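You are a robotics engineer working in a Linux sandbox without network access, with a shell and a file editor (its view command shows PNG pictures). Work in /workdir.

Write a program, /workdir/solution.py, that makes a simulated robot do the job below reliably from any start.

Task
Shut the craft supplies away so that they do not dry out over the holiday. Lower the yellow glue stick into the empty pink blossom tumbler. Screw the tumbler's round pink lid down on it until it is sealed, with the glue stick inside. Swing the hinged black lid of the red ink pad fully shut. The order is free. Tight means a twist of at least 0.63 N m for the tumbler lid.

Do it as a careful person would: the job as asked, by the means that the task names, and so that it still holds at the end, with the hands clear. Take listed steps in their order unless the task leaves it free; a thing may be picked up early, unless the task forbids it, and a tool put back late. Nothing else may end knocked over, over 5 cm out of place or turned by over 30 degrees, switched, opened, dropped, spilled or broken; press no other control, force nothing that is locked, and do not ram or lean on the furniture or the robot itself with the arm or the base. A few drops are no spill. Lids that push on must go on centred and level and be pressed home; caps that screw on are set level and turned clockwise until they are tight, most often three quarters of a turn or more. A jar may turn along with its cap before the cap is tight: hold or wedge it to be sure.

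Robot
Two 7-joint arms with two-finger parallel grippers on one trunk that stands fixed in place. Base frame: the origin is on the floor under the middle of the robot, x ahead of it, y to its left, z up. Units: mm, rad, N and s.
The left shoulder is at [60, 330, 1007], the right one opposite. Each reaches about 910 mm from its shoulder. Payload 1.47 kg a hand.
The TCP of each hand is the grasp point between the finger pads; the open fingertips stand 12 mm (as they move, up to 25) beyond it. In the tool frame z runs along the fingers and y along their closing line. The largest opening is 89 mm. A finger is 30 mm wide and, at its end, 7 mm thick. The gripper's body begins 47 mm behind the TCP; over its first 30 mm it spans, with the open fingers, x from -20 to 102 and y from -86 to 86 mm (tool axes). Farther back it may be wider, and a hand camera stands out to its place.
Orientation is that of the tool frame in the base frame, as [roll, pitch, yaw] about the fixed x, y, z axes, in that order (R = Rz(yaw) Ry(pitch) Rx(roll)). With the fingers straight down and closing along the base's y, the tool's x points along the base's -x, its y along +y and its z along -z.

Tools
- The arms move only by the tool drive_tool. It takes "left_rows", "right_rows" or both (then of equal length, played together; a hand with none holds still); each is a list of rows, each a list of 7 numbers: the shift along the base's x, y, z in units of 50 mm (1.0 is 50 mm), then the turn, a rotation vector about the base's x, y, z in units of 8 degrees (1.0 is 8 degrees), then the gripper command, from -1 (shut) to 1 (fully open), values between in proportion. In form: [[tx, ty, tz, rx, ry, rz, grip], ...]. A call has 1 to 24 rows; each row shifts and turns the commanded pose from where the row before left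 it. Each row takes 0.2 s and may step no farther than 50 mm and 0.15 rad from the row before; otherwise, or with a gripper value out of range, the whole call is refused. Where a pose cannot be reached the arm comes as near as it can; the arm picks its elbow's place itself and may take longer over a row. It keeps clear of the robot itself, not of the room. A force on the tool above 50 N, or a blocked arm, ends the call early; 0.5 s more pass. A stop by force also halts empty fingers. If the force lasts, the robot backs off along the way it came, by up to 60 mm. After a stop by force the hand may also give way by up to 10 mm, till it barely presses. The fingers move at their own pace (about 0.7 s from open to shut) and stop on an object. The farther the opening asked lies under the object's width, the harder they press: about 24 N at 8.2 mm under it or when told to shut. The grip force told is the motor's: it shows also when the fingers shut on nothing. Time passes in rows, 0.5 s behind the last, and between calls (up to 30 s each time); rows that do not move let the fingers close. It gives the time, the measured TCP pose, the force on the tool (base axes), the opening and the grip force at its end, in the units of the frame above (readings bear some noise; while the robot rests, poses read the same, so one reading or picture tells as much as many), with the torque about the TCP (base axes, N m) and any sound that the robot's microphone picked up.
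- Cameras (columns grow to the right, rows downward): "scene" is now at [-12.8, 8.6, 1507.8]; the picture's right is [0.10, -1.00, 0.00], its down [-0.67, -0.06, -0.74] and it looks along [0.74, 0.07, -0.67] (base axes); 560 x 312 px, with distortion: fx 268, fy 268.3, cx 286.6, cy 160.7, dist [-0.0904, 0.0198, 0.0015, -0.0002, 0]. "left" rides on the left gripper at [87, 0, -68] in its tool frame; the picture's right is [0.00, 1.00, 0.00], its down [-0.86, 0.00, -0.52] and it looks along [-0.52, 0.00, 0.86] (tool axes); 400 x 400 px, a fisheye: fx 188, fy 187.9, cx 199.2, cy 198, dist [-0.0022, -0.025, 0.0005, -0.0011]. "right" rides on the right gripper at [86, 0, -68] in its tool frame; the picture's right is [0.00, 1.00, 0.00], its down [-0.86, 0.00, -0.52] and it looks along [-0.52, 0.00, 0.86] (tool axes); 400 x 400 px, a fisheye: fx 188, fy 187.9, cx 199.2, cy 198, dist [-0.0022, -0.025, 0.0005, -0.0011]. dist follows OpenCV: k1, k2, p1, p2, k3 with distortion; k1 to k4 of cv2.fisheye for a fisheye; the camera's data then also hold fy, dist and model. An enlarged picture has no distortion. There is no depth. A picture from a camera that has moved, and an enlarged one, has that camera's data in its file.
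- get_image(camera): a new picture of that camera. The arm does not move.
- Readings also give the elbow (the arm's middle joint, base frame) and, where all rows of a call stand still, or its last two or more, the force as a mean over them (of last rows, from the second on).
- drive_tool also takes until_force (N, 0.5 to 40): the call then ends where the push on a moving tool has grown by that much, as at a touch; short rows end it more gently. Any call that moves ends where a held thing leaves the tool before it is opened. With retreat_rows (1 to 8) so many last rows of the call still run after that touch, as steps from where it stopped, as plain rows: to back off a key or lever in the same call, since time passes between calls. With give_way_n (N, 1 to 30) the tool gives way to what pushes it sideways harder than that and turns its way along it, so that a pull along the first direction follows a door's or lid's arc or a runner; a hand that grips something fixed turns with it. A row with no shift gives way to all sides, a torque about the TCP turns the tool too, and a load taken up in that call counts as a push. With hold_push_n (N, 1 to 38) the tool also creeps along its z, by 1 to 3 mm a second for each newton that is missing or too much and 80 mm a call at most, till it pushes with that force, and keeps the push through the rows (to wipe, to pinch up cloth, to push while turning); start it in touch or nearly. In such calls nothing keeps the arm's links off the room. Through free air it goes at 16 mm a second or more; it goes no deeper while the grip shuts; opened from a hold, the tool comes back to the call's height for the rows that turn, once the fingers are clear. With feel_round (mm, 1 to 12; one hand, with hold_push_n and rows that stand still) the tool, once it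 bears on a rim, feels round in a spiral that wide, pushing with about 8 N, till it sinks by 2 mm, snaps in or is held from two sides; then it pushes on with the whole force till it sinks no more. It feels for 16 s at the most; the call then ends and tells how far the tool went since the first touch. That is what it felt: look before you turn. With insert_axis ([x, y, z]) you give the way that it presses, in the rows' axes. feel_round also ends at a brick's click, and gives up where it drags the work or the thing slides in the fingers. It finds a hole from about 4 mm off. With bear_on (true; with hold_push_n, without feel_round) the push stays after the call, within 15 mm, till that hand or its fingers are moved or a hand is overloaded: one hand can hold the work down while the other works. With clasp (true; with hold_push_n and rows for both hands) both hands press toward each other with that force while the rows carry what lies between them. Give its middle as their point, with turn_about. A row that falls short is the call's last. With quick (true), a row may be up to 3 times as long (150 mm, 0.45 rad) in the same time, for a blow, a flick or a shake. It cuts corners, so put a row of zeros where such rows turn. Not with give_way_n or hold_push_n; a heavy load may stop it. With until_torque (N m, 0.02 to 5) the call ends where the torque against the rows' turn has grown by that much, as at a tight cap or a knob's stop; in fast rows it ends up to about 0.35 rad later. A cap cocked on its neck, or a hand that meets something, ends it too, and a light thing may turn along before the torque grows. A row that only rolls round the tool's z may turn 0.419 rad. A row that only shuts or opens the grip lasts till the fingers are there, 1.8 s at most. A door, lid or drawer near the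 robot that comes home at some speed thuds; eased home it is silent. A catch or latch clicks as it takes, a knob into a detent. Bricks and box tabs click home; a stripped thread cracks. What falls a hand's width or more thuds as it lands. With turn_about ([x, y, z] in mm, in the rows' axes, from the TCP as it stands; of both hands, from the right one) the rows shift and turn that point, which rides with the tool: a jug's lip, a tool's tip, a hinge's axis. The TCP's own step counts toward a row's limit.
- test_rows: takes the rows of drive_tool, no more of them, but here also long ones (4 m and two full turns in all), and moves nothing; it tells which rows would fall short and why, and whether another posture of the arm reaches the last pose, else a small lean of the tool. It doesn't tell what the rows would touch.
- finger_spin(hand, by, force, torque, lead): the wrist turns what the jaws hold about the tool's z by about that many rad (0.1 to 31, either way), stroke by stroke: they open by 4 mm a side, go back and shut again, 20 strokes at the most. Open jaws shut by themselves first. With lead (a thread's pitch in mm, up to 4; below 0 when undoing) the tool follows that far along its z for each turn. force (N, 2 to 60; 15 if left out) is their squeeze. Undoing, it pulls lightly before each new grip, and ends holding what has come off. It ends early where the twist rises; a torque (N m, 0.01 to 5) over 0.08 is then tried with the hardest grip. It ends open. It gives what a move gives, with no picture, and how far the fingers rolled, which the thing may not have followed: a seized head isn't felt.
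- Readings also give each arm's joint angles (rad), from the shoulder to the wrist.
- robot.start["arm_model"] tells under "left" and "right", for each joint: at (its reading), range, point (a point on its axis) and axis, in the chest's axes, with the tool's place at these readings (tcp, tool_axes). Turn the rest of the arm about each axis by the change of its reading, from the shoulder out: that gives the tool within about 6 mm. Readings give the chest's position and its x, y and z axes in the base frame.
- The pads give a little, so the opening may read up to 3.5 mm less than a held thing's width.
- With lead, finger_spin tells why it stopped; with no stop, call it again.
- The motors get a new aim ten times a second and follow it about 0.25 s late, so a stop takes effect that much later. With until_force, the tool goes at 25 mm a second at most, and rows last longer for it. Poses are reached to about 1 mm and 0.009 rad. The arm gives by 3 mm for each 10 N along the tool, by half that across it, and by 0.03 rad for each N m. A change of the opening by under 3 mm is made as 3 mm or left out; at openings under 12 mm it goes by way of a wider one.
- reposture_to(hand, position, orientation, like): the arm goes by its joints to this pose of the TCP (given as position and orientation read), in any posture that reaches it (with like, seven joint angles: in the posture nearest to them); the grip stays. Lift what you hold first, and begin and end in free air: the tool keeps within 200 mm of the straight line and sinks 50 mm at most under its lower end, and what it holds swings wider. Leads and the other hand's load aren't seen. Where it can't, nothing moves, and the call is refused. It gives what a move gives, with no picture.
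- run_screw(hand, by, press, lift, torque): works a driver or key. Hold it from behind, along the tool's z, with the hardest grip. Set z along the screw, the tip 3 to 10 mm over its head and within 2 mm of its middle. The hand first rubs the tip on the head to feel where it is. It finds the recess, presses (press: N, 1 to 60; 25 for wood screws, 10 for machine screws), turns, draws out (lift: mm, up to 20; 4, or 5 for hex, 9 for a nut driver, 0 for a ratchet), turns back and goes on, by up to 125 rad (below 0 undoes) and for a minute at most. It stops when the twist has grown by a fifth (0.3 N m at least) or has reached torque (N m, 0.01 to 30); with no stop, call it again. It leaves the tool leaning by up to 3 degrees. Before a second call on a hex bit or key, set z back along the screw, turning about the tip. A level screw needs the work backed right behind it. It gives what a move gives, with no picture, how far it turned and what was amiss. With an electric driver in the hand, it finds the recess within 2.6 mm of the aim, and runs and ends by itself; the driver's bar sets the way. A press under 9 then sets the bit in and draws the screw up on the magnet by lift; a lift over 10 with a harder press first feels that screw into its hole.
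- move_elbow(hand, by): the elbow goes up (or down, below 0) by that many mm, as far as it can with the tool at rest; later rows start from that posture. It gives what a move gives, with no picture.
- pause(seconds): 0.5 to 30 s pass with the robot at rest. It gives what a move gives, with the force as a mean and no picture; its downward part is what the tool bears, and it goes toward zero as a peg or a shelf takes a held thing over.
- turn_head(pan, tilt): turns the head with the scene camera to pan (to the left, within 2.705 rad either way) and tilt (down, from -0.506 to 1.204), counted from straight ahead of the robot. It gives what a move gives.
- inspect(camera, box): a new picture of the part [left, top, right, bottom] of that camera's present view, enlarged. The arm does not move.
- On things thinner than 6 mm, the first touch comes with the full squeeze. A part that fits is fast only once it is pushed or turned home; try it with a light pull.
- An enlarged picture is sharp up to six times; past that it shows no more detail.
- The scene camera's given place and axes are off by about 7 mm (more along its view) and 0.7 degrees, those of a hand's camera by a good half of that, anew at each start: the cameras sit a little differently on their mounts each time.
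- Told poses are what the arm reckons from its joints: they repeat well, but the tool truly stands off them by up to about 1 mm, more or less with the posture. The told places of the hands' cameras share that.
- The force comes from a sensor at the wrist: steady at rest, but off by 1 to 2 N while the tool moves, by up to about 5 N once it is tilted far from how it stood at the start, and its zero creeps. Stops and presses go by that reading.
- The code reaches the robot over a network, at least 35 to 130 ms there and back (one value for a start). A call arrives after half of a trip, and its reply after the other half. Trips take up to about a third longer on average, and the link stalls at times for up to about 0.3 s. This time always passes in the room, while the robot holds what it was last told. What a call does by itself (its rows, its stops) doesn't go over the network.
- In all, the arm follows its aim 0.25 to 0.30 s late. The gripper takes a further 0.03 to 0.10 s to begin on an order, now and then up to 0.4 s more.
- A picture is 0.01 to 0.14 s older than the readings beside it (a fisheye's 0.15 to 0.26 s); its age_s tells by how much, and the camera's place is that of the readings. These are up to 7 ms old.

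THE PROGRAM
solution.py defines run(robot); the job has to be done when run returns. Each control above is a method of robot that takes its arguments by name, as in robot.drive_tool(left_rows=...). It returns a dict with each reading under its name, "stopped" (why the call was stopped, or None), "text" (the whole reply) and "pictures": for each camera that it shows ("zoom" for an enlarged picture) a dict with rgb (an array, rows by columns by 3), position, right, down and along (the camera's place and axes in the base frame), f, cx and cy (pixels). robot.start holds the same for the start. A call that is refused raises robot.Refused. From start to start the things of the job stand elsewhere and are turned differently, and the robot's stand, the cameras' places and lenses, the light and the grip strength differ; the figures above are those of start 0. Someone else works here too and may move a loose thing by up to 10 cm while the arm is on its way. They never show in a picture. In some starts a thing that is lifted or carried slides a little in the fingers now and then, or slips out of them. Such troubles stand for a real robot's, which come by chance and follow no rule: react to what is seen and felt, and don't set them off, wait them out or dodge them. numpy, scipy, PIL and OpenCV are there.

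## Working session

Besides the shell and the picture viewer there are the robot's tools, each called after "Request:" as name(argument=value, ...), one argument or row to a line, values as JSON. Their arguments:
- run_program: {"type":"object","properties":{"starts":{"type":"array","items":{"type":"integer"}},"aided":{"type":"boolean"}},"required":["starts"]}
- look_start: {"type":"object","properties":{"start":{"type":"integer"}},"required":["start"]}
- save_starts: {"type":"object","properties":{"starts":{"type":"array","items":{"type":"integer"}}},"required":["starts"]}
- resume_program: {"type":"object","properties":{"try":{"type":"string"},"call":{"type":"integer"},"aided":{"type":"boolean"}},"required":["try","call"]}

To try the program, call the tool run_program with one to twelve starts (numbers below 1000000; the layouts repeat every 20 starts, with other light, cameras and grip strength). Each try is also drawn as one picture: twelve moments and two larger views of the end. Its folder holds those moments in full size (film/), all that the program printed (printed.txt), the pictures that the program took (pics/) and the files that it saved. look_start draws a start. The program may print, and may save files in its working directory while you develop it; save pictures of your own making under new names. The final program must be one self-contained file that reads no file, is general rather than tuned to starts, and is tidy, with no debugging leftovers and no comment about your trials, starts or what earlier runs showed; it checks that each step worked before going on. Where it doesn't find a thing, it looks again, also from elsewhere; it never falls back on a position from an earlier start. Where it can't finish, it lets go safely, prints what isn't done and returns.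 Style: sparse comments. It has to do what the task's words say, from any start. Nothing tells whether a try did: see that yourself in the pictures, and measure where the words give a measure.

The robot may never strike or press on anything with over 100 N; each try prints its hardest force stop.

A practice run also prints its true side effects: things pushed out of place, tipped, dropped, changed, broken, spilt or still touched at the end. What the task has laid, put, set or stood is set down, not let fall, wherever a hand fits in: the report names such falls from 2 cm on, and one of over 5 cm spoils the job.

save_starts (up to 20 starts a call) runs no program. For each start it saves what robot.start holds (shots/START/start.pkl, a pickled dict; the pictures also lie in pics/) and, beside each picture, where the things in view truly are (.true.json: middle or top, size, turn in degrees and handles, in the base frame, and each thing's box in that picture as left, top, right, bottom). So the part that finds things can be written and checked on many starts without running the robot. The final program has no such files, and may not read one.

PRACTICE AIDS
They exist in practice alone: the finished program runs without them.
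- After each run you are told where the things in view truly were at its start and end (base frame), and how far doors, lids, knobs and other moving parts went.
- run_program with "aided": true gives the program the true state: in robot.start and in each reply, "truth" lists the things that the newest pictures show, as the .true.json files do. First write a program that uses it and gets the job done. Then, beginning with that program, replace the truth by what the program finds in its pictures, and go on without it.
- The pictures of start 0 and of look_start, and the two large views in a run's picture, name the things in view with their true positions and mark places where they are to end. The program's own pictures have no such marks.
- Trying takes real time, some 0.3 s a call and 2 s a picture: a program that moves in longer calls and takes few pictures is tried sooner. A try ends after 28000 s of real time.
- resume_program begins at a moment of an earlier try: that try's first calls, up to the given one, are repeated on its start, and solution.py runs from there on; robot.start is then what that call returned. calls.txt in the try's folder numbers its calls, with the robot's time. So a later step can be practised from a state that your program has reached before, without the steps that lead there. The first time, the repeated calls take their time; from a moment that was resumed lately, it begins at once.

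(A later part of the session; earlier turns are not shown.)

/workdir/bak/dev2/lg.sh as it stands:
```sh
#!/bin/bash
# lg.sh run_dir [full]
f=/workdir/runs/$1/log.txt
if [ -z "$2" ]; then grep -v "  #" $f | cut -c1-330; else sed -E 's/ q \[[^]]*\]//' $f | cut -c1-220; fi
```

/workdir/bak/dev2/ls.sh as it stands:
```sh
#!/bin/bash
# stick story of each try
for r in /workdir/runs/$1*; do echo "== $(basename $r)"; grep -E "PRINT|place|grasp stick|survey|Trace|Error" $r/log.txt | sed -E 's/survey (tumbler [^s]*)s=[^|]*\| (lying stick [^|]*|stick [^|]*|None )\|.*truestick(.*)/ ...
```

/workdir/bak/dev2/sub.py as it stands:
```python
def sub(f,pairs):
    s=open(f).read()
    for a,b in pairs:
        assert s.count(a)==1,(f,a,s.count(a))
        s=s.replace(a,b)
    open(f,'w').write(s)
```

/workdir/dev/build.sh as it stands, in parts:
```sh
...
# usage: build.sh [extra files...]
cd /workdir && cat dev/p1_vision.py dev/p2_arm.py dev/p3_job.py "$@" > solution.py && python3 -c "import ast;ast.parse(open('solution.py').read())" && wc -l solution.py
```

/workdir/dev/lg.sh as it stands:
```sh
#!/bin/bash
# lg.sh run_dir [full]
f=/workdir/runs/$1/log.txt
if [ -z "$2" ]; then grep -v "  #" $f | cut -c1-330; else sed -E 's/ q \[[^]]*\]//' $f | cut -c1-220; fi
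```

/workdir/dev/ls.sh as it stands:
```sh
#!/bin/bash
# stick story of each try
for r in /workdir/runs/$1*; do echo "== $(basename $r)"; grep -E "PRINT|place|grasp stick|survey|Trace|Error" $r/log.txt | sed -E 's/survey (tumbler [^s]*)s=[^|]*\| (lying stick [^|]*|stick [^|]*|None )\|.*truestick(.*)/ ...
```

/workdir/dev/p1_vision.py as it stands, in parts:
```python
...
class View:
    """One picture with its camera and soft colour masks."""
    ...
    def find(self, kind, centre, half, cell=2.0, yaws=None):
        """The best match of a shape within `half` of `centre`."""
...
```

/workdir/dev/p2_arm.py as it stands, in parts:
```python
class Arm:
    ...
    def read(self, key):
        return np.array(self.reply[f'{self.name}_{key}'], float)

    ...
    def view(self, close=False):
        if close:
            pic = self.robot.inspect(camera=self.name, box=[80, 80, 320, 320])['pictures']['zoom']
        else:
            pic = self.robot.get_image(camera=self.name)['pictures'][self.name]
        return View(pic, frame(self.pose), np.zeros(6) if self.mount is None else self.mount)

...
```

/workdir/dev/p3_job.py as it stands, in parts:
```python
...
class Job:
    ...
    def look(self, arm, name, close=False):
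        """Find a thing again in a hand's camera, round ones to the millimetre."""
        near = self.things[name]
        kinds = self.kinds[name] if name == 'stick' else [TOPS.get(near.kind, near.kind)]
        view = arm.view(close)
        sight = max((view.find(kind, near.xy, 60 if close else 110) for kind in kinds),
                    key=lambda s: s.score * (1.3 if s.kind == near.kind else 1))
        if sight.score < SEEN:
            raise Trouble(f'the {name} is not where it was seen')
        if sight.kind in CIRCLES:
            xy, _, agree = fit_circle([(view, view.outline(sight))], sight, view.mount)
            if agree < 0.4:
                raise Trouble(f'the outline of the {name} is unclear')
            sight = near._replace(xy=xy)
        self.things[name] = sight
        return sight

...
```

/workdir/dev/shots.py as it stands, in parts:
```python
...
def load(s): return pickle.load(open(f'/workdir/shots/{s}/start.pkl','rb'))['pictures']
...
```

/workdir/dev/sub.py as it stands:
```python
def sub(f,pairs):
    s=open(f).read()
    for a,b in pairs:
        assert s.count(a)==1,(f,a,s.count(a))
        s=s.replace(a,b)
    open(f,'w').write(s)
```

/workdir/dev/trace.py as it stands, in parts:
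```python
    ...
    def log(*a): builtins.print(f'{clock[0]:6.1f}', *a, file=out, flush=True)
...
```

Request:
run_program(
  starts=[1,7,8,10,15,17,18,3],
  aided=true,
)

```text
start 1: the program ran to its end; ended at 240 s after 144 calls; force stops 0; side effects: none; picture: runs/031_start1/film.png
truly, at the start (base frame, mm): glue stick middle [770.0, -30.0, 788.0], turned -90.0 degrees; tumbler top [790.0, -150.0, 744.0], turned -90.0 degrees; blossom tumbler middle [790.0, -150.0, 811.0], turned -90.0 degrees; ink pad lid middle [784.0, 100.0, 784.0], turned to 100.6 degrees (shut 0.0, open 180.0)
truly, at the end (base frame, mm): glue stick middle [689.0, -147.0, 792.0], turned 120.0 degrees; blossom tumbler middle [689.0, -150.0, 811.0], turned -90.0 degrees; ink pad lid middle [735.0, 100.0, 755.0], turned to -0.0 degrees (shut 0.0, open 180.0); tumbler lid middle [750.0, -300.0, 751.0], turned -90.0 degrees; brown gel pen tip middle [921.0, -396.0, 746.0], slid to -0.0 (shut 0.0, open 4.0)
truly, parts that move: ink pad lid turns from 0 (shut) to 180 (open) degrees: 100.6 at the start, -0 to 100.6 on the way, -0 at the end; left desk drawer slides from 0 (shut) to 330 (open) mm: 0 at the start, 0 to 0 on the way, 0 at the end; brown gel pen tip slides from 0 (shut) to 4 (open) mm: -0 at the start, -0 to -0 on the way, -0 at the end
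stow_stick: dropped on purpose
stow_stick: room had to be made for taking the stick
stow_stick: dropped on purpose
True

start 7: the program ran to its end; ended at 172 s after 91 calls; force stops 0; side effects: none; picture: runs/031_start7/film.png
truly, at the start (base frame, mm): glue stick middle [670.0, -30.0, 788.0], turned -90.0 degrees; tumbler top [690.0, -150.0, 744.0], turned -90.0 degrees; blossom tumbler middle [690.0, -150.0, 811.0], turned -90.0 degrees; ink pad lid middle [684.0, 100.0, 784.0], turned to 100.6 degrees (shut 0.0, open 180.0)
truly, at the end (base frame, mm): glue stick middle [689.0, -146.0, 792.0], turned -20.0 degrees; tumbler top [689.0, -150.0, 744.0], turned -91.0 degrees; blossom tumbler middle [689.0, -150.0, 811.0], turned -91.0 degrees; ink pad lid middle [634.0, 99.0, 755.0], turned to -0.0 degrees (shut 0.0, open 180.0); tumbler lid middle [650.0, -300.0, 751.0], turned -90.0 degrees; brown gel pen tip middle [821.0, -396.0, 746.0], slid to -0.0 (shut 0.0, open 4.0); rose highlighter cap middle [841.0, -364.0, 746.0], turned -83.0 degrees; pale pink highlighter cap middle [844.0, -379.0, 745.0], turned -82.0 degrees; coral felt pen cap middle [845.0, -345.0, 746.0], turned -87.0 degrees; blue wave pen middle [878.0, -399.0, 745.0], turned -84.0 degrees; brown gel pen middle [880.0, -387.0, 745.0], turned -81.0 degrees; blossom notebook middle [884.0, -496.0, 747.0], turned -81.0 degrees; rose highlighter middle [897.0, -357.0, 745.0], turned -83.0 degrees; pale pink highlighter middle [900.0, -372.0, 745.0], turned -82.0 degrees; brown gel pen clip middle [916.0, -385.0, 748.0], turned to -0.0 degrees (shut 0.0, open 12.0); coral felt pen middle [901.0, -342.0, 745.0], turned -87.0 degrees
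truly, parts that move: ink pad lid turns from 0 (shut) to 180 (open) degrees: 100.6 at the start, -0 to 100.6 on the way, -0 at the end; blue wave pen clip turns from 0 (shut) to 12 (open) degrees: -0 at the start, -0 to -0 on the way, -0 at the end; left desk drawer slides from 0 (shut) to 330 (open) mm: 0 at the start, 0 to 0 on the way, 0 at the end; brown gel pen tip slides from 0 (shut) to 4 (open) mm: -0 at the start, -0 to -0 on the way, -0 at the end; brown gel pen clip turns from 0 (shut) to 12 (open) degrees: -0 at the start, -0 to -0 on the way, -0 at the end
stow_stick: dropped on purpose
stow_stick: dropped on purpose
True

start 8: the program ran to its end; ended at 228 s after 129 calls; force stops 0; side effects: none; picture: runs/031_start8/film.png
truly, at the start (base frame, mm): glue stick middle [720.0, 170.0, 788.0], turned -90.0 degrees; tumbler top [740.0, 50.0, 744.0], turned -90.0 degrees; blossom tumbler middle [740.0, 50.0, 811.0], turned -90.0 degrees; ink pad lid middle [734.0, 300.0, 784.0], turned to 100.6 degrees (shut 0.0, open 180.0)
truly, at the end (base frame, mm): glue stick middle [630.0, 14.0, 792.0], turned 161.0 degrees; tumbler top [630.0, 15.0, 744.0], turned -91.0 degrees; blossom tumbler middle [630.0, 15.0, 811.0], turned -91.0 degrees; ink pad lid middle [684.0, 300.0, 755.0], turned to -0.0 degrees (shut 0.0, open 180.0); ink pad middle [685.0, 300.0, 747.0], turned -90.0 degrees; lilac puffy sticker middle [865.0, 358.0, 741.0], turned -90.0 degrees; rose puffy sticker middle [895.0, 382.0, 741.0], turned -90.0 degrees; sticker sheet middle [900.0, 370.0, 740.0], turned -90.0 degrees; red felt pen cap middle [927.0, -636.0, 861.0], turned 78.0 degrees; raised right page middle [955.0, -427.0, 786.0], its own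 corners [[843.0, -383.0, 753.0], [864.0, -508.0, 802.0], [1066.0, -477.0, 802.0], [1048.0, -351.0, 753.0]], 96% lying open; brown felt pen cap middle [938.0, -628.0, 861.0], turned -12.0 degrees; tumbler lid middle [700.0, -100.0, 751.0], turned -90.0 degrees
truly, parts that move: ink pad lid turns from 0 (shut) to 180 (open) degrees: 100.6 at the start, -0 to 100.6 on the way, -0 at the end; left desk drawer slides from 0 (shut) to 330 (open) mm: 0 at the start, 0 to 0 on the way, 0 at the end; kitchen scale tare button slides from 0 (shut) to 2 (open) mm: -0 at the start, -0 to -0 on the way, -0 at the end; brown gel pen tip slides from 0 (shut) to 4 (open) mm: -0 at the start, -0 to -0 on the way, -0 at the end
shut_pad: the pad is not where it was seen
stow_stick: dropped on purpose
stow_stick: dropped on purpose
True

start 10: the program ran to its end; ended at 254 s after 145 calls; force stops 0; side effects: none; picture: runs/031_start10/film.png
truly, at the start (base frame, mm): glue stick middle [620.0, 20.0, 788.0], turned -90.0 degrees; tumbler top [640.0, -100.0, 744.0], turned -90.0 degrees; blossom tumbler middle [640.0, -100.0, 811.0], turned -90.0 degrees; ink pad lid middle [634.0, 150.0, 784.0], turned to 100.6 degrees (shut 0.0, open 180.0); ink pad middle [584.0, 150.0, 747.0], turned -90.0 degrees
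truly, at the end (base frame, mm): glue stick middle [642.0, -97.0, 792.0], turned -133.0 degrees; tumbler top [640.0, -98.0, 744.0], turned -94.0 degrees; blossom tumbler middle [640.0, -98.0, 811.0], turned -94.0 degrees; ink pad lid middle [585.0, 149.0, 755.0], turned to -0.0 degrees (shut 0.0, open 180.0); tumbler lid middle [600.0, -250.0, 751.0], turned -90.0 degrees; brown gel pen tip middle [771.0, -346.0, 746.0], slid to -0.0 (shut 0.0, open 4.0); pale pink highlighter cap middle [794.0, -329.0, 745.0], turned -82.0 degrees; rose highlighter cap middle [791.0, -314.0, 746.0], turned -83.0 degrees; coral felt pen cap middle [795.0, -295.0, 746.0], turned -87.0 degrees; blue wave pen middle [828.0, -349.0, 745.0], turned -84.0 degrees; blossom notebook middle [834.0, -446.0, 747.0], turned -81.0 degrees; brown gel pen middle [830.0, -337.0, 745.0], turned -81.0 degrees; raised right page middle [855.0, -577.0, 786.0], its own corners [[742.0, -533.0, 753.0], [764.0, -658.0, 802.0], [966.0, -627.0, 802.0], [948.0, -501.0, 753.0]], 96% lying open; lilac puffy sticker middle [765.0, 208.0, 741.0], turned -90.0 degrees; rose puffy sticker middle [795.0, 232.0, 741.0], turned -90.0 degrees; pale pink highlighter middle [850.0, -322.0, 745.0], turned -82.0 degrees
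truly, parts that move: ink pad lid turns from 0 (shut) to 180 (open) degrees: 100.6 at the start, -0 to 100.6 on the way, -0 at the end; left desk drawer slides from 0 (shut) to 330 (open) mm: 0 at the start, 0 to 0 on the way, 0 at the end; brown gel pen tip slides from 0 (shut) to 4 (open) mm: -0 at the start, -0 to -0 on the way, -0 at the end; brown gel pen clip turns from 0 (shut) to 12 (open) degrees: -0 at the start, -0 to -0 on the way, -0 at the end
stow_stick: dropped on purpose
stow_stick: dropped on purpose
stow_stick: stopped in row 6 (right hand): the held thing left the tool
stow_stick: stopped in row 7 (right hand): the held thing left the tool
stow_stick: stopped in row 5 (right hand): the held thing left the tool
True

start 15: the program ran to its end; ended at 265 s after 156 calls; force stops 0; side effects: none; picture: runs/031_start15/film.png
truly, at the start (base frame, mm): glue stick middle [720.0, 120.0, 788.0], turned -90.0 degrees; tumbler top [740.0, 0.0, 744.0], turned -90.0 degrees; blossom tumbler middle [740.0, 0.0, 811.0], turned -90.0 degrees; ink pad lid middle [734.0, 250.0, 784.0], turned to 100.6 degrees (shut 0.0, open 180.0)
truly, at the end (base frame, mm): glue stick middle [616.0, 30.0, 792.0], turned -65.0 degrees; tumbler top [615.0, 32.0, 744.0], turned -91.0 degrees; blossom tumbler middle [615.0, 32.0, 811.0], turned -91.0 degrees; ink pad lid middle [685.0, 249.0, 755.0], turned to -0.0 degrees (shut 0.0, open 180.0); ink pad middle [686.0, 249.0, 747.0], turned -90.0 degrees; tumbler lid middle [700.0, -150.0, 751.0], turned -90.0 degrees; lilac puffy sticker middle [865.0, 308.0, 741.0], turned -90.0 degrees; rose puffy sticker middle [895.0, 332.0, 741.0], turned -90.0 degrees; brown gel pen tip middle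 [871.0, -246.0, 746.0], slid to -0.0 (shut 0.0, open 4.0); sticker sheet middle [900.0, 320.0, 740.0], turned -90.0 degrees
truly, parts that move: ink pad lid turns from 0 (shut) to 180 (open) degrees: 100.6 at the start, -0 to 100.6 on the way, -0 at the end; left desk drawer slides from 0 (shut) to 330 (open) mm: 0 at the start, 0 to 0 on the way, 0 at the end; brown gel pen tip slides from 0 (shut) to 4 (open) mm: -0 at the start, -0 to -0 on the way, -0 at the end; turquoise gel pen button slides from 0 (shut) to 5 (open) mm: -0 at the start, -0 to -0 on the way, -0 at the end
stow_stick: the tumbler is not where it was seen
stow_stick: dropped on purpose
stow_stick: room had to be made for taking the stick
stow_stick: dropped on purpose
True

start 17: the program ran to its end; ended at 602 s after 409 calls; force stops 0; side effects: none; picture: runs/031_start17/film.png
truly, at the start (base frame, mm): glue stick middle [670.0, 120.0, 788.0], turned -90.0 degrees; tumbler top [690.0, 0.0, 744.0], turned -90.0 degrees; blossom tumbler middle [690.0, 0.0, 811.0], turned -90.0 degrees; ink pad lid middle [684.0, 250.0, 784.0], turned to 100.6 degrees (shut 0.0, open 180.0)
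truly, at the end (base frame, mm): glue stick middle [722.0, 55.0, 753.0], turned -141.0 degrees; tumbler top [628.0, 1.0, 744.0], turned -91.0 degrees; blossom tumbler middle [628.0, 1.0, 811.0], turned -91.0 degrees; ink pad lid middle [635.0, 250.0, 755.0], turned to -0.0 degrees (shut 0.0, open 180.0); ink pad middle [636.0, 250.0, 747.0], turned -90.0 degrees; lilac puffy sticker middle [815.0, 308.0, 741.0], turned -90.0 degrees; tumbler lid middle [650.0, -150.0, 751.0], turned -90.0 degrees; rose puffy sticker middle [845.0, 332.0, 741.0], turned -90.0 degrees; raised right page middle [905.0, -477.0, 786.0], its own corners [[793.0, -433.0, 753.0], [814.0, -558.0, 802.0], [1016.0, -526.0, 802.0], [998.0, -401.0, 753.0]], 96% lying open; sticker sheet middle [850.0, 320.0, 740.0], turned -90.0 degrees; brown gel pen tip middle [821.0, -246.0, 746.0], slid to -0.0 (shut 0.0, open 4.0); blossom notebook middle [884.0, -346.0, 747.0], turned -81.0 degrees; pale pink highlighter cap middle [844.0, -229.0, 745.0], turned -82.0 degrees; pale puffy sticker middle [875.0, 308.0, 741.0], turned -90.0 degrees; rose highlighter cap middle [841.0, -214.0, 746.0], turned -83.0 degrees; red felt pen cap middle [877.0, -686.0, 861.0], turned 78.0 degrees
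truly, parts that move: ink pad lid turns from 0 (shut) to 180 (open) degrees: 100.6 at the start, -0 to 100.6 on the way, -0 at the end; left desk drawer slides from 0 (shut) to 330 (open) mm: 0 at the start, 0 to 0 on the way, 0 at the end; kitchen scale tare button slides from 0 (shut) to 2 (open) mm: -0 at the start, -0 to -0 on the way, -0 at the end; brown gel pen tip slides from 0 (shut) to 4 (open) mm: -0 at the start, -0 to -0 on the way, -0 at the end
stow_stick: dropped on purpose
stow_stick: the stick is not between the fingers
stow_stick: the stick is not between the fingers
stow_stick: the stick is not between the fingers
stow_stick: the stick is not between the fingers
stow_stick: the stick is not between the fingers
stow_stick: the stick is not between the fingers
stow_stick: the stick is not between the fingers
stow_stick: the stick is not between the fingers
stow_stick: the stick is not between the fingers
False

start 18: the program ran to its end; ended at 173 s after 94 calls; force stops 0; side effects: none; picture: runs/031_start18/film.png
truly, at the start (base frame, mm): glue stick middle [570.0, -30.0, 788.0], turned -90.0 degrees; tumbler top [590.0, -150.0, 744.0], turned -90.0 degrees; blossom tumbler middle [590.0, -150.0, 811.0], turned -90.0 degrees; ink pad lid middle [584.0, 100.0, 784.0], turned to 100.6 degrees (shut 0.0, open 180.0); ink pad middle [534.0, 100.0, 747.0], turned -90.0 degrees; tumbler lid middle [550.0, -300.0, 751.0], turned -90.0 degrees
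truly, at the end (base frame, mm): glue stick middle [590.0, -147.0, 792.0], turned 148.0 degrees; blossom tumbler middle [589.0, -151.0, 811.0], turned -93.0 degrees; ink pad lid middle [535.0, 100.0, 755.0], turned to -0.0 degrees (shut 0.0, open 180.0); tumbler lid middle [550.0, -300.0, 751.0], turned -90.0 degrees; brown gel pen tip middle [721.0, -396.0, 746.0], slid to -0.0 (shut 0.0, open 4.0); pale pink highlighter cap middle [744.0, -379.0, 745.0], turned -82.0 degrees; rose highlighter cap middle [741.0, -364.0, 746.0], turned -83.0 degrees; coral felt pen cap middle [745.0, -345.0, 746.0], turned -87.0 degrees; blue wave pen middle [778.0, -399.0, 745.0], turned -84.0 degrees; brown gel pen middle [780.0, -387.0, 745.0], turned -81.0 degrees; kitchen scale tare button middle [894.0, 430.0, 819.0], slid to -0.0 (shut 0.0, open 2.0); blossom notebook middle [784.0, -496.0, 747.0], turned -81.0 degrees; rose highlighter middle [797.0, -357.0, 745.0], turned -83.0 degrees; pale pink highlighter middle [800.0, -372.0, 745.0], turned -82.0 degrees; brown gel pen clip middle [816.0, -385.0, 748.0], turned to -0.0 degrees (shut 0.0, open 12.0); coral felt pen middle [801.0, -342.0, 745.0], turned -87.0 degrees
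truly, parts that move: ink pad lid turns from 0 (shut) to 180 (open) degrees: 100.6 at the start, -0 to 100.6 on the way, -0 at the end; kitchen scale tare button slides from 0 (shut) to 2 (open) mm: -0 at the start, -0 to -0 on the way, -0 at the end; blue wave pen clip turns from 0 (shut) to 12 (open) degrees: -0 at the start, -0 to -0 on the way, -0 at the end; left desk drawer slides from 0 (shut) to 330 (open) mm: 0 at the start, 0 to 0 on the way, 0 at the end; brown gel pen tip slides from 0 (shut) to 4 (open) mm: -0 at the start, -0 to -0 on the way, -0 at the end; brown gel pen clip turns from 0 (shut) to 12 (open) degrees: -0 at the start, -0 to -0 on the way, -0 at the end
stow_stick: dropped on purpose
stow_stick: dropped on purpose
True

start 3: the program ran to its end; ended at 266 s after 150 calls; force stops 0; side effects: none; picture: runs/031_start3/film.png
truly, at the start (base frame, mm): glue stick middle [620.0, 70.0, 788.0], turned -90.0 degrees; tumbler top [640.0, -50.0, 744.0], turned -90.0 degrees; blossom tumbler middle [640.0, -50.0, 811.0], turned -90.0 degrees; ink pad lid middle [634.0, 200.0, 784.0], turned to 100.6 degrees (shut 0.0, open 180.0); tumbler lid middle [600.0, -200.0, 751.0], turned -90.0 degrees
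truly, at the end (base frame, mm): glue stick middle [741.0, -189.0, 792.0], turned -36.0 degrees; tumbler top [740.0, -189.0, 744.0], turned -89.0 degrees; blossom tumbler middle [740.0, -189.0, 811.0], turned -89.0 degrees; ink pad lid middle [592.0, 210.0, 755.0], turned to -0.0 degrees (shut 0.0, open 180.0); tumbler lid middle [600.0, -200.0, 751.0], turned -90.0 degrees; brown gel pen tip middle [771.0, -296.0, 746.0], slid to -0.0 (shut 0.0, open 4.0); ink pad middle [593.0, 210.0, 747.0], turned -77.0 degrees; pale pink highlighter cap middle [794.0, -279.0, 745.0], turned -82.0 degrees; lilac puffy sticker middle [765.0, 258.0, 741.0], turned -90.0 degrees; raised right page middle [855.0, -527.0, 786.0], its own corners [[742.0, -483.0, 753.0], [764.0, -608.0, 802.0], [966.0, -577.0, 802.0], [948.0, -451.0, 753.0]], 96% lying open; blossom notebook middle [834.0, -396.0, 747.0], turned -81.0 degrees; rose highlighter cap middle [791.0, -264.0, 746.0], turned -83.0 degrees; rose puffy sticker middle [795.0, 282.0, 741.0], turned -90.0 degrees; coral felt pen cap middle [795.0, -245.0, 746.0], turned -87.0 degrees; sticker sheet middle [800.0, 270.0, 740.0], turned -90.0 degrees; blue wave pen middle [828.0, -299.0, 745.0], turned -84.0 degrees
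truly, parts that move: ink pad lid turns from 0 (shut) to 180 (open) degrees: 100.6 at the start, -0 to 100.6 on the way, -0 at the end; notebook cover turns from 0 (shut) to 180 (open) degrees: 180 at the start, 180 to 180 on the way, 180 at the end; left desk drawer slides from 0 (shut) to 330 (open) mm: 0 at the start, 0 to 0 on the way, 0 at the end; brown gel pen tip slides from 0 (shut) to 4 (open) mm: -0 at the start, -0 to -0 on the way, -0 at the end; brown gel pen clip turns from 0 (shut) to 12 (open) degrees: -0 at the start, -0 to -0 on the way, -0 at the end; blue wave pen clip turns from 0 (shut) to 12 (open) degrees: -0 at the start, -0 to -0 on the way, -0 at the end; kitchen scale tare button slides from 0 (shut) to 2 (open) mm: -0 at the start, -0 to -0 on the way, -0 at the end; green gel pen button slides from 0 (shut) to 5 (open) mm: -0 at the start, -0 to -0 on the way, -0 at the end
shut_pad: the pad is not where it was seen
stow_stick: dropped on purpose
stow_stick: room had to be made for taking the stick
stow_stick: room had to be made for taking the stick
stow_stick: dropped on purpose
True
```

```bash
cd /workdir && dev/lg.sh 031_start17 | grep -v "fit\|look right.*tumbler" | sed -E 's/\| lid .*truestick/ /' | cut -c1-220 | sed -n 8,50p
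```

```text
  65.3 place right [630.    0.  862.6]
  70.6 survey tumbler [620.   4.] s=0.80 err=[-8.  3.] | stick [672. 120.] s=0.79 err=[2. 0.]   [[670.0, 120.0, 788.0], 0]
  76.7 grasp tumbler right [628.7   1.3 874. ] yaw 0.53 lean 0.00 open 89
  84.3 look left high stick [674. 120.] s=0.79 err=[4. 0.]
  88.8 look left close stick [674. 118.] s=0.84 err=[ 4. -2.]
  88.8 grasp stick left [674. 118. 839.] yaw 0.27 lean 0.00 open 56
  96.5 DROP at row 1 of 11
  99.3 PRINT stow_stick: dropped on purpose
 102.7 survey tumbler [620.   4.] s=0.80 err=[-8.  3.] | None   [[722.0, 55.0, 753.0], 90]
 110.9 grasp tumbler right [628.7   1.2 874. ] yaw 0.53 lean 0.00 open 89
 133.0 grasp tumbler right [629.    1.3 874. ] yaw 0.53 lean 0.00 open 89
 141.3 look left high stick [750.  26.] s=0.91 err=[ 28. -29.]
 146.1 look left close stick [750.  28.] s=0.86 err=[ 28. -27.]
 146.1 grasp stick left [745.   28.6 838. ] yaw -0.12 lean 0.40 open 56
 154.8 PRINT stow_stick: the stick is not between the fingers
 160.2 survey tumbler [620.   4.] s=0.81 err=[-8.  3.] | None   [[722.0, 55.0, 753.0], 90]
 166.8 grasp tumbler right [628.9   1.3 874. ] yaw 0.53 lean 0.00 open 89
 189.0 grasp tumbler right [628.6   1.2 874. ] yaw 0.53 lean 0.00 open 89
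 191.5 look right high stick [744.  32.] s=0.93 err=[ 22. -23.]
 195.5 look right close stick [744.  32.] s=0.88 err=[ 22. -23.]
 195.5 grasp stick right [737.9  30.8 837.4] yaw 0.19 lean 0.50 open 56
 204.6 PRINT stow_stick: the stick is not between the fingers
 210.1 survey tumbler [620.   4.] s=0.79 err=[-8.  3.] | None   [[722.0, 55.0, 753.0], 90]
 217.4 grasp tumbler right [628.9   1.1 874. ] yaw 0.53 lean 0.00 open 89
 240.1 grasp tumbler right [628.6   1.  874. ] yaw 0.53 lean 0.00 open 89
 248.1 look left high stick [750.  28.] s=0.93 err=[ 28. -27.]
 255.4 look left close stick [750.  30.] s=0.86 err=[ 28. -25.]
 255.4 grasp stick left [744.4  28.9 837.7] yaw 0.19 lean 0.45 open 56
 264.4 PRINT stow_stick: the stick is not between the fingers
 269.6 survey tumbler [620.   4.] s=0.79 err=[-8.  3.] | None   [[722.0, 55.0, 753.0], 90]
 277.7 grasp tumbler right [628.9   1.1 874. ] yaw 0.53 lean 0.00 open 89
 300.2 grasp tumbler right [628.9   1.  874. ] yaw 0.53 lean 0.00 open 89
 308.9 look left high stick [744.  30.] s=0.94 err=[ 22. -25.]
 313.0 look left close stick [748.  30.] s=0.89 err=[ 26. -25.]
 313.0 grasp stick left [742.4  29.  837.7] yaw 0.19 lean 0.45 open 56
 321.7 PRINT stow_stick: the stick is not between the fingers
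 326.9 survey tumbler [620.   4.] s=0.80 err=[-8.  3.] | None   [[722.0, 55.0, 753.0], 90]
 335.3 grasp tumbler right [628.9   1.6 874. ] yaw 0.53 lean 0.00 open 89
 356.1 grasp tumbler right [629.1   1.2 874. ] yaw 0.53 lean 0.00 open 89
 358.7 look right high stick [744.  32.] s=0.94 err=[ 22. -23.]
 365.7 look right close stick [744.  34.] s=0.87 err=[ 22. -21.]
 365.7 grasp stick right [739.6  29.6 837.4] yaw 0.79 lean 0.50 open 56
 374.4 PRINT stow_stick: the stick is not between the fingers
```

```bash
cd /workdir && dev/lg.sh 031_start3 | grep -v "fit\|look right.*tumbler" | sed -E 's/\| lid [^|]*\|/|/; s/skew.*truestick//' | cut -c1-240 | head -50
```

```text
   8.2 survey tumbler [608. -48.] s=0.79 err=[-32.   2.] | stick [600.  72.] s=0.89 err=[-20.   2.] | pad [562. 202.] s=0.85 yaw=-2 err=[-22.   2.]  [[620.0, 70.0, 788.0], 0]
  11.7 look left high pad [584. 200.] s=0.80 yaw=0 err=[0. 0.]
  11.7 PRINT shut_pad: the pad is not where it was seen
  15.0 survey tumbler [632. -48.] s=0.81 err=[-8.  2.] | stick [624.  72.] s=0.83 err=[4. 2.] | pad [584. 200.] s=0.86 yaw=-2 err=[0. 0.]  [[620.0, 70.0, 788.0], 0]
  18.7 look left high pad [586. 202.] s=0.77 yaw=0 err=[2. 2.]
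  23.2 look left high pad [586. 200.] s=0.79 yaw=0 err=[2. 0.]
  23.2 grasp pad left [589.8 200.  815.2] yaw 0.00 lean 0.05 open 36
  43.7 survey tumbler [632. -48.] s=0.81 err=[-8.  2.] | stick [624.  72.] s=0.83 err=[4. 2.] | shut pad [586. 198.] s=0.98 yaw=0 err=[-1. -1.]  [[620.0, 70.0, 788.0], 0]
  55.2 mount right [ 2.2  3.3 -6.3 -0.   0.4 -0. ]
  55.2 grasp tumbler right [640.1 -49.3 874. ] yaw 0.46 lean 0.00 open 89
  63.5 look left high stick [620.  72.] s=0.86 err=[0. 2.]
  69.7 look left close stick [618.  72.] s=0.89 err=[-2.  2.]
  69.7 grasp stick left [618.  72. 839.] yaw -0.43 lean 0.00 open 56
  78.0 DROP at row 2 of 8
  80.5 PRINT stow_stick: dropped on purpose
  84.1 survey tumbler [632. -48.] s=0.81 err=[-8.  2.] | lying stick [582. 164.] s=0.41 yaw=112 err=[14.  6.] | shut pad [586. 200.] s=0.66 yaw=-180 err=[-1.  1.]  [[568.0, 158.0, 769.0], 90]
  90.4 grasp tumbler right [639.6 -49.4 874. ] yaw 0.45 lean 0.00 open 89
  96.6 grasp tumbler right [640.2 -49.5 862.2] yaw 0.45 lean 0.05 open 89
 112.2 place right [ 750.  -195.   862.2]
 112.2 PRINT stow_stick: room had to be made for taking the stick
 116.9 survey tumbler [ 728. -188.] s=0.88 err=[-12.   3.] | lying stick [582. 162.] s=0.41 yaw=112 err=[14.  4.] | shut pad [586. 200.] s=0.66 yaw=-180 err=[-1.  1.]  [[568.0, 158.0, 769.0], 90]
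 124.4 grasp tumbler right [ 740.6 -189.9  874. ] yaw 0.20 lean 0.10 open 89
 129.0 look right high lying stick [564. 168.] s=0.72 yaw=112 err=[-4. 10.]
 139.5 look right close lying stick [566. 170.] s=0.78 yaw=114 err=[-2. 12.]
 139.5 grasp stick right [575.  137.1 770.8] yaw 1.35 lean 0.80 open 79
 156.3 place right [512.   28.5 770.8]
 156.3 PRINT stow_stick: room had to be made for taking the stick
 166.7 survey tumbler [ 728. -188.] s=0.87 err=[-12.   3.] | lying stick [538.  56.] s=0.70 yaw=38 err=[3. 5.] | shut pad [590. 210.] s=0.97 yaw=-168 err=[-3.  0.]  [[535.0, 51.0, 753.0], 90]
 175.7 grasp tumbler right [ 740.8 -190.4  874. ] yaw 0.20 lean 0.10 open 89
 180.2 look right high lying stick [538.  54.] s=0.72 yaw=38 err=[3. 3.]
 187.5 look right close lying stick [538.  54.] s=0.90 yaw=38 err=[3. 3.]
 187.5 grasp stick right [505.3  28.5 769.3] yaw 0.66 lean 0.96 open 46
 195.8 DROP at row 1 of 27
 197.2 PRINT stow_stick: dropped on purpose
 205.9 survey tumbler [ 728. -188.] s=0.87 err=[-12.   3.] | lying stick [550.  12.] s=0.68 yaw=40 err=[1. 4.] | shut pad [590. 210.] s=0.97 yaw=-168 err=[-3.  0.]  [[549.0, 8.0, 753.0], 90]
 212.0 grasp tumbler right [ 740.9 -190.   874. ] yaw 0.20 lean 0.10 open 89
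 215.7 look right high lying stick [552.  12.] s=0.73 yaw=36 err=[3. 4.]
 225.0 look right close lying stick [552.  12.] s=0.89 yaw=38 err=[3. 4.]
 225.0 grasp stick right [518.5 -12.4 769.3] yaw 0.63 lean 0.96 open 46
 258.6 PRINT True
 266.2 survey tumbler [ 728. -184.] s=0.88 err=[-12.   5.] | None | shut pad [590. 210.] s=0.97 yaw=-168 err=[-3.  0.]  [[741.0, -189.0, 792.0], 180]
 266.2 END cpu 18.6
```

```bash
cd /workdir && ls runs/031_start17/pics | grep png | sed -n 12,50p | tr '\n' ' '; grep -n "get_image\|inspect" runs/031_start17/calls.txt | sed -n 12,40p | cut -c1-150
```

```text
036_zoom.png 037_zoom.png 039_zoom.png 055_zoom.png 058_right.png 060_zoom.png 065_left.png 069_zoom.png 079_zoom.png 083_right.png 086_zoom.png 088_right.png 092_zoom.png 094_zoom.png 096_zoom.png 099_right.png 104_right.png 106_zoom.png 112_left.png 115_zoom.png 126_zoom.png 128_right.png 131_zoom.png 133_right.png 136_zoom.png 139_zoom.png 141_zoom.png 144_right.png 148_right.png 151_zoom.png 153_right.png 155_zoom.png 166_zoom.png 169_right.png 171_zoom.png 173_right.png 177_zoom.png 179_zoom.png 181_zoom.png 45:45 70.6 s inspect
47:47 74.7 s get_image
49:49 76.8 s inspect
53:53 84.4 s get_image
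56:56 88.8 s inspect
64:64 102.8 s inspect
67:67 108.1 s get_image
70:70 111.0 s inspect
72:72 112.7 s get_image
75:75 116.4 s inspect
77:77 118.6 s inspect
79:79 120.5 s inspect
81:81 123.5 s get_image
85:85 131.2 s get_image
87:87 133.0 s inspect
92:92 141.4 s get_image
95:95 146.1 s inspect
104:104 160.2 s inspect
106:106 164.8 s get_image
108:108 166.8 s inspect
110:110 168.6 s get_image
113:113 172.6 s inspect
115:115 174.9 s inspect
117:117 176.9 s inspect
120:120 180.9 s get_image
123:123 186.4 s get_image
126:126 189.0 s inspect
128:128 191.6 s get_image
130:130 195.6 s inspect
```

```bash
cd /workdir/runs/031_start17/pics && python3 ../../../dev/mont.py /workdir/pics/a.png 4 0.6 079_zoom.png 092_zoom.png 099_right.png 112_left.png 115_zoom.png 153_right.png 155_zoom.png 144_right.png; cat ../../../dev/mont.py
```

```text
import sys
from PIL import Image, ImageDraw
out=sys.argv[1]; cols=int(sys.argv[2]); sc=float(sys.argv[3]); fs=sys.argv[4:]
ims=[Image.open(f).convert('RGB') for f in fs]
ims=[i.resize((int(i.width*sc),int(i.height*sc)),Image.BICUBIC) for i in ims]
w=max(i.width for i in ims); h=max(i.height for i in ims)
M=Image.new('RGB',(w*cols,h*((len(ims)+cols-1)//cols)))
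for k,i in enumerate(ims):
    ImageDraw.Draw(i).text((2,2),fs[k].replace('runs/','').replace('pics/','')[-34:],fill=(255,255,0))
    M.paste(i,((k%cols)*w,(k//cols)*h))
M.save(out)
```

View /workdir/pics/a.png

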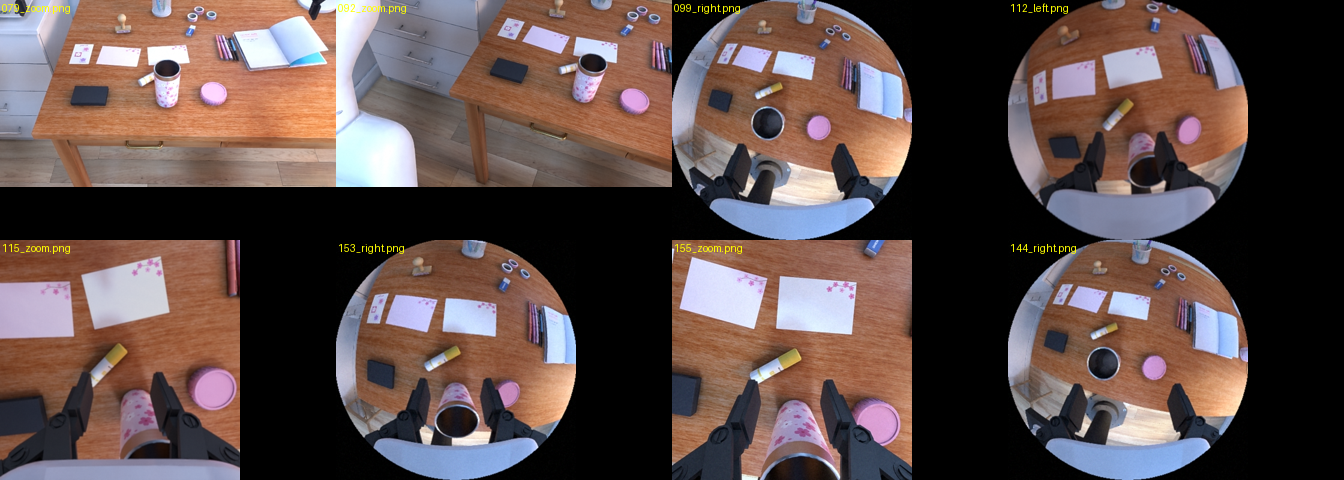

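```bash
cd /workdir && cat dev/t15.py dev/data.py dev/t10.py; ls runs | tr '\n' ' '
```

```text
import sys, glob, json, re; sys.path.insert(0,'dev')
from p1_vision import *; from data import *
from multiprocessing import Pool
cv2.setNumThreads(1)
np.set_printoptions(linewidth=200, precision=1, suppress=True)
# replay all hand looks at sticks / lids of the traced runs
jobs=[]
for run in sorted(glob.glob('runs/01[6-9]_*')+glob.glob('runs/02*')):
    try: L=open(run+'/log.txt').read().split('\n')
    except: continue
    js={f:json.load(open(f)) for f in sorted(glob.glob(run+'/pics/*.json')) if 'true' not in f}
    last=None
    for l in L:
        m=re.search(r'#(\d+) ([lr]) driv.*?\[([-\d., ]+)\]',l)
        if m: last=(int(m[1]),m[2],np.array(eval(m[3])))
        m=re.search(r'look (\w+) (\w+) (stick|lying stick|lid) \[([^\]]*)\].*err=\[([^\]]*)\]',l)
        if m and last:
            xy=np.array(m[4].split(),float); err=np.array(m[5].split(),float)
            c=[f for f,d in js.items() if int(f.split('/')[-1][:3])>=last[0] and 95<np.linalg.norm(np.array(d['position'])-last[2])<125 and (('zoom' in f)==(m[2]=='close'))]
            if c and int(c[0].split('/')[-1][:3])<last[0]+40: jobs.append((c[0],m[2],m[3],xy-err))
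def one(j):
    f,how,kind,t=j; v=View(pic('/workdir/'+f[:-5]))
    return j,{k:v.find(k,t,60) for k in (('lid',) if kind=='lid' else ('stick','lying stick'))}
with Pool(2) as P: R=P.map(one,jobs)
for kind in ('lid','stick','lying stick'):
  for how in ('high','close'):
    r=[(j,o) for j,o in R if j[2]==kind and j[1]==how]
    if not r: continue
    s=np.array([o[kind].score for j,o in r]); e=np.array([np.linalg.norm(o[kind].xy-j[3]) for j,o in r])
    print(kind,how,len(r),'score min/med %.2f %.2f'%(s.min(),np.median(s)),'err med/max %.1f %.1f'%(np.median(e),e.max()),end=' ')
    if kind!='lid':
        q=sorted(((min(x.score for k,x in o.items() if k!=kind)/o[kind].score,j[0][5:-5]) for j,o in r),reverse=True); print('rival',[f'{a:.2f} {b}' for a,b in q[:3]],end='')
    print()
import pickle, glob, numpy as np
def recs():
    out = {}
    for f in sorted(glob.glob('/workdir/runs/009_*/rec.pkl') + glob.glob('/workdir/runs/010_*/rec.pkl')):
        s = int(f.split('start')[1].split('/')[0]); d = pickle.load(open(f, 'rb'))
        out[s] = {e['tag']: e for e in d['log']}; out[s]['start'] = d['start']
    return dict(sorted(out.items()))
def pic(path):
    import json
    from PIL import Image
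    path = path if path.startswith('/') else '/workdir/runs/' + path
    path = path.replace('.png', '')
    d = json.load(open(path + '.json')); d['rgb'] = np.array(Image.open(path + '.png').convert('RGB'))
    return d
import sys; sys.path.insert(0,'dev')
from p1_vision import *; from shots import *
from multiprocessing import Pool
cv2.setNumThreads(1)
def one(s):
    v=View(zoom(load(s)['scene'])); T=truth(s); out={}
    for k,n in (('tumbler','tumbler'),('capped tumbler','tumbler'),('lid','lid'),('stick','stick'),('pad','pad')):
        if k=='lid': v.ignore_tumbler(out['xy'])
        g=v.find(k,np.array([660.,0]),(300,520),4.0); out[k]=(g.score,np.linalg.norm(g.xy-T[n]))
        if k=='tumbler': out['xy']=g.xy
    return s,out
with Pool(2) as P: R=P.map(one,starts())
for k in ('tumbler','capped tumbler','lid','stick','pad'):
    L=sorted((o[k][0],s,o[k][1]) for s,o in R)
    if k[0]=='c': L=L[::-1]
    print(k,'median %.2f'%L[len(L)//2][0],' '.join(f'{s}:{a:.2f}' for a,s,e in L[:12]),'| far:',' '.join(f'{s}:{e:.0f}({a:.2f})' for a,s,e in L if e>35 and k[0]!='c'))
002_start5 003_start5 004_start5 005_start5 006_start5 007_start5 008_start5 009_start0 009_start3 010_start11 010_start14 010_start21 010_start28 010_start38 010_start47 010_start52 010_start66 011_start0 011_start5 012_start105 012_start125 012_start145 012_start165 012_start185 012_start205 012_start225 012_start245 012_start25 012_start45 012_start65 012_start85 013_start165 013_start65 014_start5 015_start5 016_start5 017_start0 017_start5 018_start1 018_start14 018_start18 018_start2 019_start2 020_start11 020_start12 020_start13 020_start4 020_start6 020_start7 020_start8 020_start9 021_start10 021_start15 021_start16 021_start17 021_start19 021_start3 029_start0 029_start1 029_start10 029_start11 029_start15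 029_start17 029_start19 029_start8 030_start1 030_start10 030_start15 030_start17 030_start18 030_start8 031_start1 031_start10 031_start15 031_start17 031_start18 031_start3 031_start7 031_start8 
```

```bash
cd /workdir && ls runs/031_start17/pics | head -12; ls runs/031_start17/pics | grep -c true; cat runs/031_start17/pics/099_right.json | head -c 900; echo; sed -n 78,84p runs/031_start17/calls.txt
```

```text
000_left.json
000_left.png
000_right.json
000_right.png
000_scene.json
000_scene.png
005_zoom.json
005_zoom.png
007_left.json
007_left.png
010_left.json
010_left.png
0
{"position": [661.1, -47.4, 1141.5], "right": [0.2979, -0.9546, -0.0041], "down": [-0.9538, -0.2978, 0.0391], "along": [-0.0386, -0.0077, -0.9992], "f": 188.0, "cx": 199.2, "cy": 198.0, "fy": 187.9, "dist": [-0.0022, -0.025, 0.0005, -0.0011], "model": "fisheye", "age_s": 0.194}
78 120.4 s turn_head
79 120.5 s inspect
80 123.5 s drive_tool
81 123.5 s get_image
82 125.7 s drive_tool
83 129.5 s drive_tool
84 131.1 s drive_tool
```

```bash
cd /workdir && cat > dev/t19.py <<'EOF'
import sys, glob, json, re; sys.path.insert(0,'dev')
from p1_vision import *; from data import *
from multiprocessing import Pool
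cv2.setNumThreads(1)
np.set_printoptions(linewidth=200, precision=1, suppress=True)
jobs=[]
for run in sorted(glob.glob('runs/02*')+glob.glob('runs/03*')):
    try: L=open(run+'/log.txt').read().split('\n')
    except: continue
    js={f:json.load(open(f)) for f in sorted(glob.glob(run+'/pics/*.json')) if 'true' not in f}
    last=None; tilt=None; seen=set()
    for l in L:
        m=re.search(r'truestick \[\[([^\]]*)\], (\d+)',l)
        if m: tilt=int(m[2]); c0=np.array(m[1].split(','),float)
        m=re.search(r'#(\d+) ([lr]) driv.*?\[([-\d., ]+)\]',l)
        if m: last=(int(m[1]),m[2],np.array(eval(m[3])))
        m=re.search(r'look (\w+) (\w+) (stick|lying stick) \[([^\]]*)\].*err=\[([^\]]*)\]',l)
        if m and last and tilt is not None:
            xy=np.array(m[4].split(),float); err=np.array(m[5].split(),float)
            if np.linalg.norm(xy-err-c0[:2])>3: continue
            c=[f for f,d in js.items() if int(f.split('/')[-1][:3])>=last[0] and 95<np.linalg.norm(np.array(d['position'])-last[2])<125 and (('zoom' in f)==(m[2]=='close'))]
            if c and int(c[0].split('/')[-1][:3])<last[0]+60 and c[0] not in seen: seen.add(c[0]); jobs.append((c[0],m[2],'stick' if tilt in(0,180) else 'lying stick',xy-err))
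def one(j):
    f,how,kind,t=j; v=View(pic('/workdir/'+f[:-5]))
    return j,{k:v.find(k,t,60) for k in ('stick','lying stick')}
if len(sys.argv)>1: exec(open(sys.argv[1]).read())
with Pool(2) as P: R=P.map(one,jobs)
for kind in ('stick','lying stick'):
  for how in ('high','close'):
    r=[(j,o) for j,o in R if j[2]==kind and j[1]==how]
    s=np.array([o[kind].score for j,o in r]); e=np.array([np.linalg.norm(o[kind].xy-j[3]) for j,o in r])
    print(kind,how,len(r),'score min/med %.2f %.2f'%(s.min(),np.median(s)),'err med/max %.1f %.1f'%(np.median(e),e.max()))
    q=sorted(((min(x.score for k,x in o.items() if k!=kind)/o[kind].score,o[kind].score,j[0][5:-5].replace('pics/','')) for j,o in r),reverse=True); print('   rival',[f'{a:.2f}/{s:.2f} {b}' for a,s,b in q[:4]],np.round([a for a,_,_ in q[4:30]],2).tolist())
EOF
python3 dev/t19.py
```

```text
stick high 35 score min/med 0.71 0.85 err med/max 2.8 6.3
   rival ['0.51/0.74 030_start10/059_right', '0.38/0.86 021_start16/044_left', '0.35/0.87 029_start19/042_left', '0.34/0.84 021_start3/048_left'] [0.34, 0.33, 0.33, 0.33, 0.32, 0.32, 0.31, 0.31, 0.31, 0.3, 0.3, 0.3, 0.29, 0.29, 0.29, 0.28, 0.26, 0.26, 0.25, 0.23, 0.22, 0.22, 0.21, 0.21, 0.13, 0.12]
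stick close 36 score min/med 0.00 0.84 err med/max 2.8 6.3
   rival ['33.13/0.00 031_start15/074_zoom', '0.51/0.81 030_start10/062_zoom', '0.49/0.83 030_start17/068_zoom', '0.48/0.84 031_start17/069_zoom'] [0.48, 0.48, 0.39, 0.37, 0.37, 0.37, 0.37, 0.36, 0.35, 0.35, 0.35, 0.35, 0.34, 0.34, 0.34, 0.34, 0.3, 0.27, 0.26, 0.25, 0.25, 0.2, 0.1, 0.1, 0.1, 0.09]
lying stick high 97 score min/med 0.07 0.70 err med/max 4.0 53.1
   rival ['1.28/0.73 031_start17/402_right', '1.27/0.73 031_start1/092_left', '1.26/0.74 031_start17/362_left', '1.23/0.75 031_start17/321_left'] [1.22, 1.21, 1.21, 1.19, 1.19, 1.18, 1.17, 1.14, 1.13, 1.13, 1.13, 1.08, 1.05, 1.05, 1.05, 1.04, 1.03, 1.02, 1.02, 1.02, 1.02, 1.01, 1.01, 1.0, 1.0, 1.0]
lying stick close 55 score min/med 0.46 0.78 err med/max 4.0 71.0
   rival ['1.25/0.70 031_start17/324_zoom', '1.24/0.71 031_start17/364_zoom', '0.86/0.77 031_start1/096_zoom', '0.83/0.80 029_start17/153_zoom'] [0.81, 0.8, 0.79, 0.79, 0.79, 0.78, 0.77, 0.7, 0.7, 0.7, 0.69, 0.68, 0.68, 0.68, 0.56, 0.47, 0.45, 0.36, 0.25, 0.23, 0.21, 0.17, 0.16, 0.15, 0.14, 0.13]
```

```bash
cd /workdir && cat >> dev/t19.py <<'EOF'
for j,o in R:
    s=o[j[2]]; e=np.linalg.norm(s.xy-j[3])
    if e>10 or s.score<.45: print(j[0][5:-5],j[1],j[2],f'{s.score:.2f} err {e:.0f}',j[3])
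EOF
python3 dev/t19.py | tail -n +9
```

```text
020_start7/pics/035_zoom close stick 0.07 err 3 [670. -30.]
021_start3/pics/126_left high lying stick 0.68 err 11 [697.  78.]
021_start3/pics/150_left high lying stick 0.68 err 46 [657.  97.]
021_start3/pics/152_zoom close lying stick 0.77 err 47 [657.  97.]
021_start3/pics/174_left high lying stick 0.75 err 16 [646.  97.]
021_start3/pics/177_zoom close lying stick 0.88 err 12 [646.  97.]
029_start10/pics/094_right high lying stick 0.70 err 10 [689.  66.]
029_start10/pics/127_right high lying stick 0.70 err 10 [689.  66.]
029_start10/pics/156_right high lying stick 0.71 err 10 [689.  66.]
029_start15/pics/230_zoom close lying stick 0.70 err 71 [756. 156.]
029_start15/pics/255_zoom close lying stick 0.88 err 17 [746. 149.]
031_start10/pics/128_right high lying stick 0.74 err 36 [ 552. -108.]
031_start10/pics/132_zoom close lying stick 0.79 err 36 [ 552. -108.]
031_start15/pics/074_zoom close stick 0.00 err 6 [720. 120.]
031_start15/pics/127_right high lying stick 0.07 err 16 [795. 117.]
031_start15/pics/135_left high lying stick 0.71 err 53 [747. 137.]
031_start18/pics/032_zoom close stick 0.31 err 3 [570. -30.]
031_start3/pics/097_right high lying stick 0.73 err 11 [568. 158.]
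031_start3/pics/104_zoom close lying stick 0.86 err 12 [568. 158.]
031_start7/pics/033_zoom close stick 0.05 err 2 [670. -30.]
031_start8/pics/106_left high lying stick 0.73 err 12 [784.  94.]
```

```bash
cd /workdir && python3 - <<'EOF'
import sys; sys.path.insert(0,'dev')
from sub import sub
sub('dev/p3_job.py',[("""        sight = max((view.find(kind, near.xy, 60 if close else 110) for kind in kinds),
                    key=lambda s: s.score * (1.3 if s.kind == near.kind else 1))
""","""        # From above, the cap of a lying stick also passes for a standing one.
        sight = max((view.find(kind, near.xy, 60 if close else 110) for kind in kinds),
                    key=lambda s: s.score * (1 + 0.55 * (s.kind == 'lying stick') + 0.15 * (s.kind == near.kind)))
""")])
EOF
dev/ls.sh 031_start10 40; dev/ls.sh 031_start15 40
```

```text
== 031_start10
 54.5 grasp stick right [620. 18. 839.] yaw 0.85 lean 0.00 open 56
 67.9 lying stick [568. -56.] s=0.53 yaw=-130 err=[-4. -4.] [[572.0, -52.0, 753.0], 90]
 86.7 grasp stick right [546.8 -88.4 769.3] yaw 0.98 lean 0.96 open 46
 102.8 lying stick [546. -94.] s=0.54 yaw=-126 err=[-3. -3.] [[549.0, -91.0, 753.0], 90]
 122.3 grasp stick right [ 526. -127.2 769.3] yaw 1.01 lean 0.96 open 46
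 131.5 PRINT stow_stick: stopped in row 6 (right hand): the held thing left the tool
 137.4 lying stick [550. -90.] s=0.54 yaw=-124 err=[-2. -3.] [[552.0, -87.0, 753.0], 90]
 154.7 grasp stick right [ 531.3 -123.9 769.3] yaw 1.05 lean 0.96 open 46
 163.9 PRINT stow_stick: stopped in row 7 (right hand): the held thing left the tool
 169.8 lying stick [550. -82.] s=0.52 yaw=-120 err=[-2. -4.] [[552.0, -78.0, 753.0], 90]
 189.0 grasp stick right [ 533.8 -115.3 769.3] yaw 1.12 lean 0.96 open 46
 198.8 PRINT stow_stick: stopped in row 5 (right hand): the held thing left the tool
 204.7 lying stick [ 550. -110.] s=0.48 yaw=-122 err=[-2. -2.] [[552.0, -108.0, 753.0], 90]
 221.8 grasp stick right [ 532.5 -144.6 769.3] yaw 1.08 lean 0.96 open 46
 251.0 PRINT True
 254.1 None [[642.0, -97.0, 792.0], 0]
== 031_start15
 39.5 PRINT stow_stick: the tumbler is not where it was seen
 72.0 place left [615. 30. 862.]
 101.7 grasp stick left [718.1 120.6 838.9] yaw -0.31 lean 0.15 open 56
 116.0 lying stick [822. 100.] s=0.56 yaw=-2 err=[ 8. -16.] [[814.0, 116.0, 753.0], 90]
 140.9 grasp stick left [818.3 115.9 771.4] yaw -0.03 lean 0.40 open 46
 155.3 place left [799.1 118.8 771.4]
 155.3 PRINT stow_stick: room had to be made for taking the stick
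 161.8 lying stick [802. 100.] s=0.56 yaw=-18 err=[ 7. -17.] [[795.0, 117.0, 753.0], 90]
 185.7 grasp stick left [758.6 128.8 769.3] yaw -0.31 lean 0.96 open 46
 201.4 lying stick [754. 120.] s=0.59 yaw=-22 err=[ 7. -17.] [[747.0, 137.0, 753.0], 90]
 226.6 grasp stick left [713. 148.2 769.3] yaw -0.35 lean 0.96 open 46
 261.0 PRINT True
 265.3 None [[616.0, 30.0, 792.0], 180]
```

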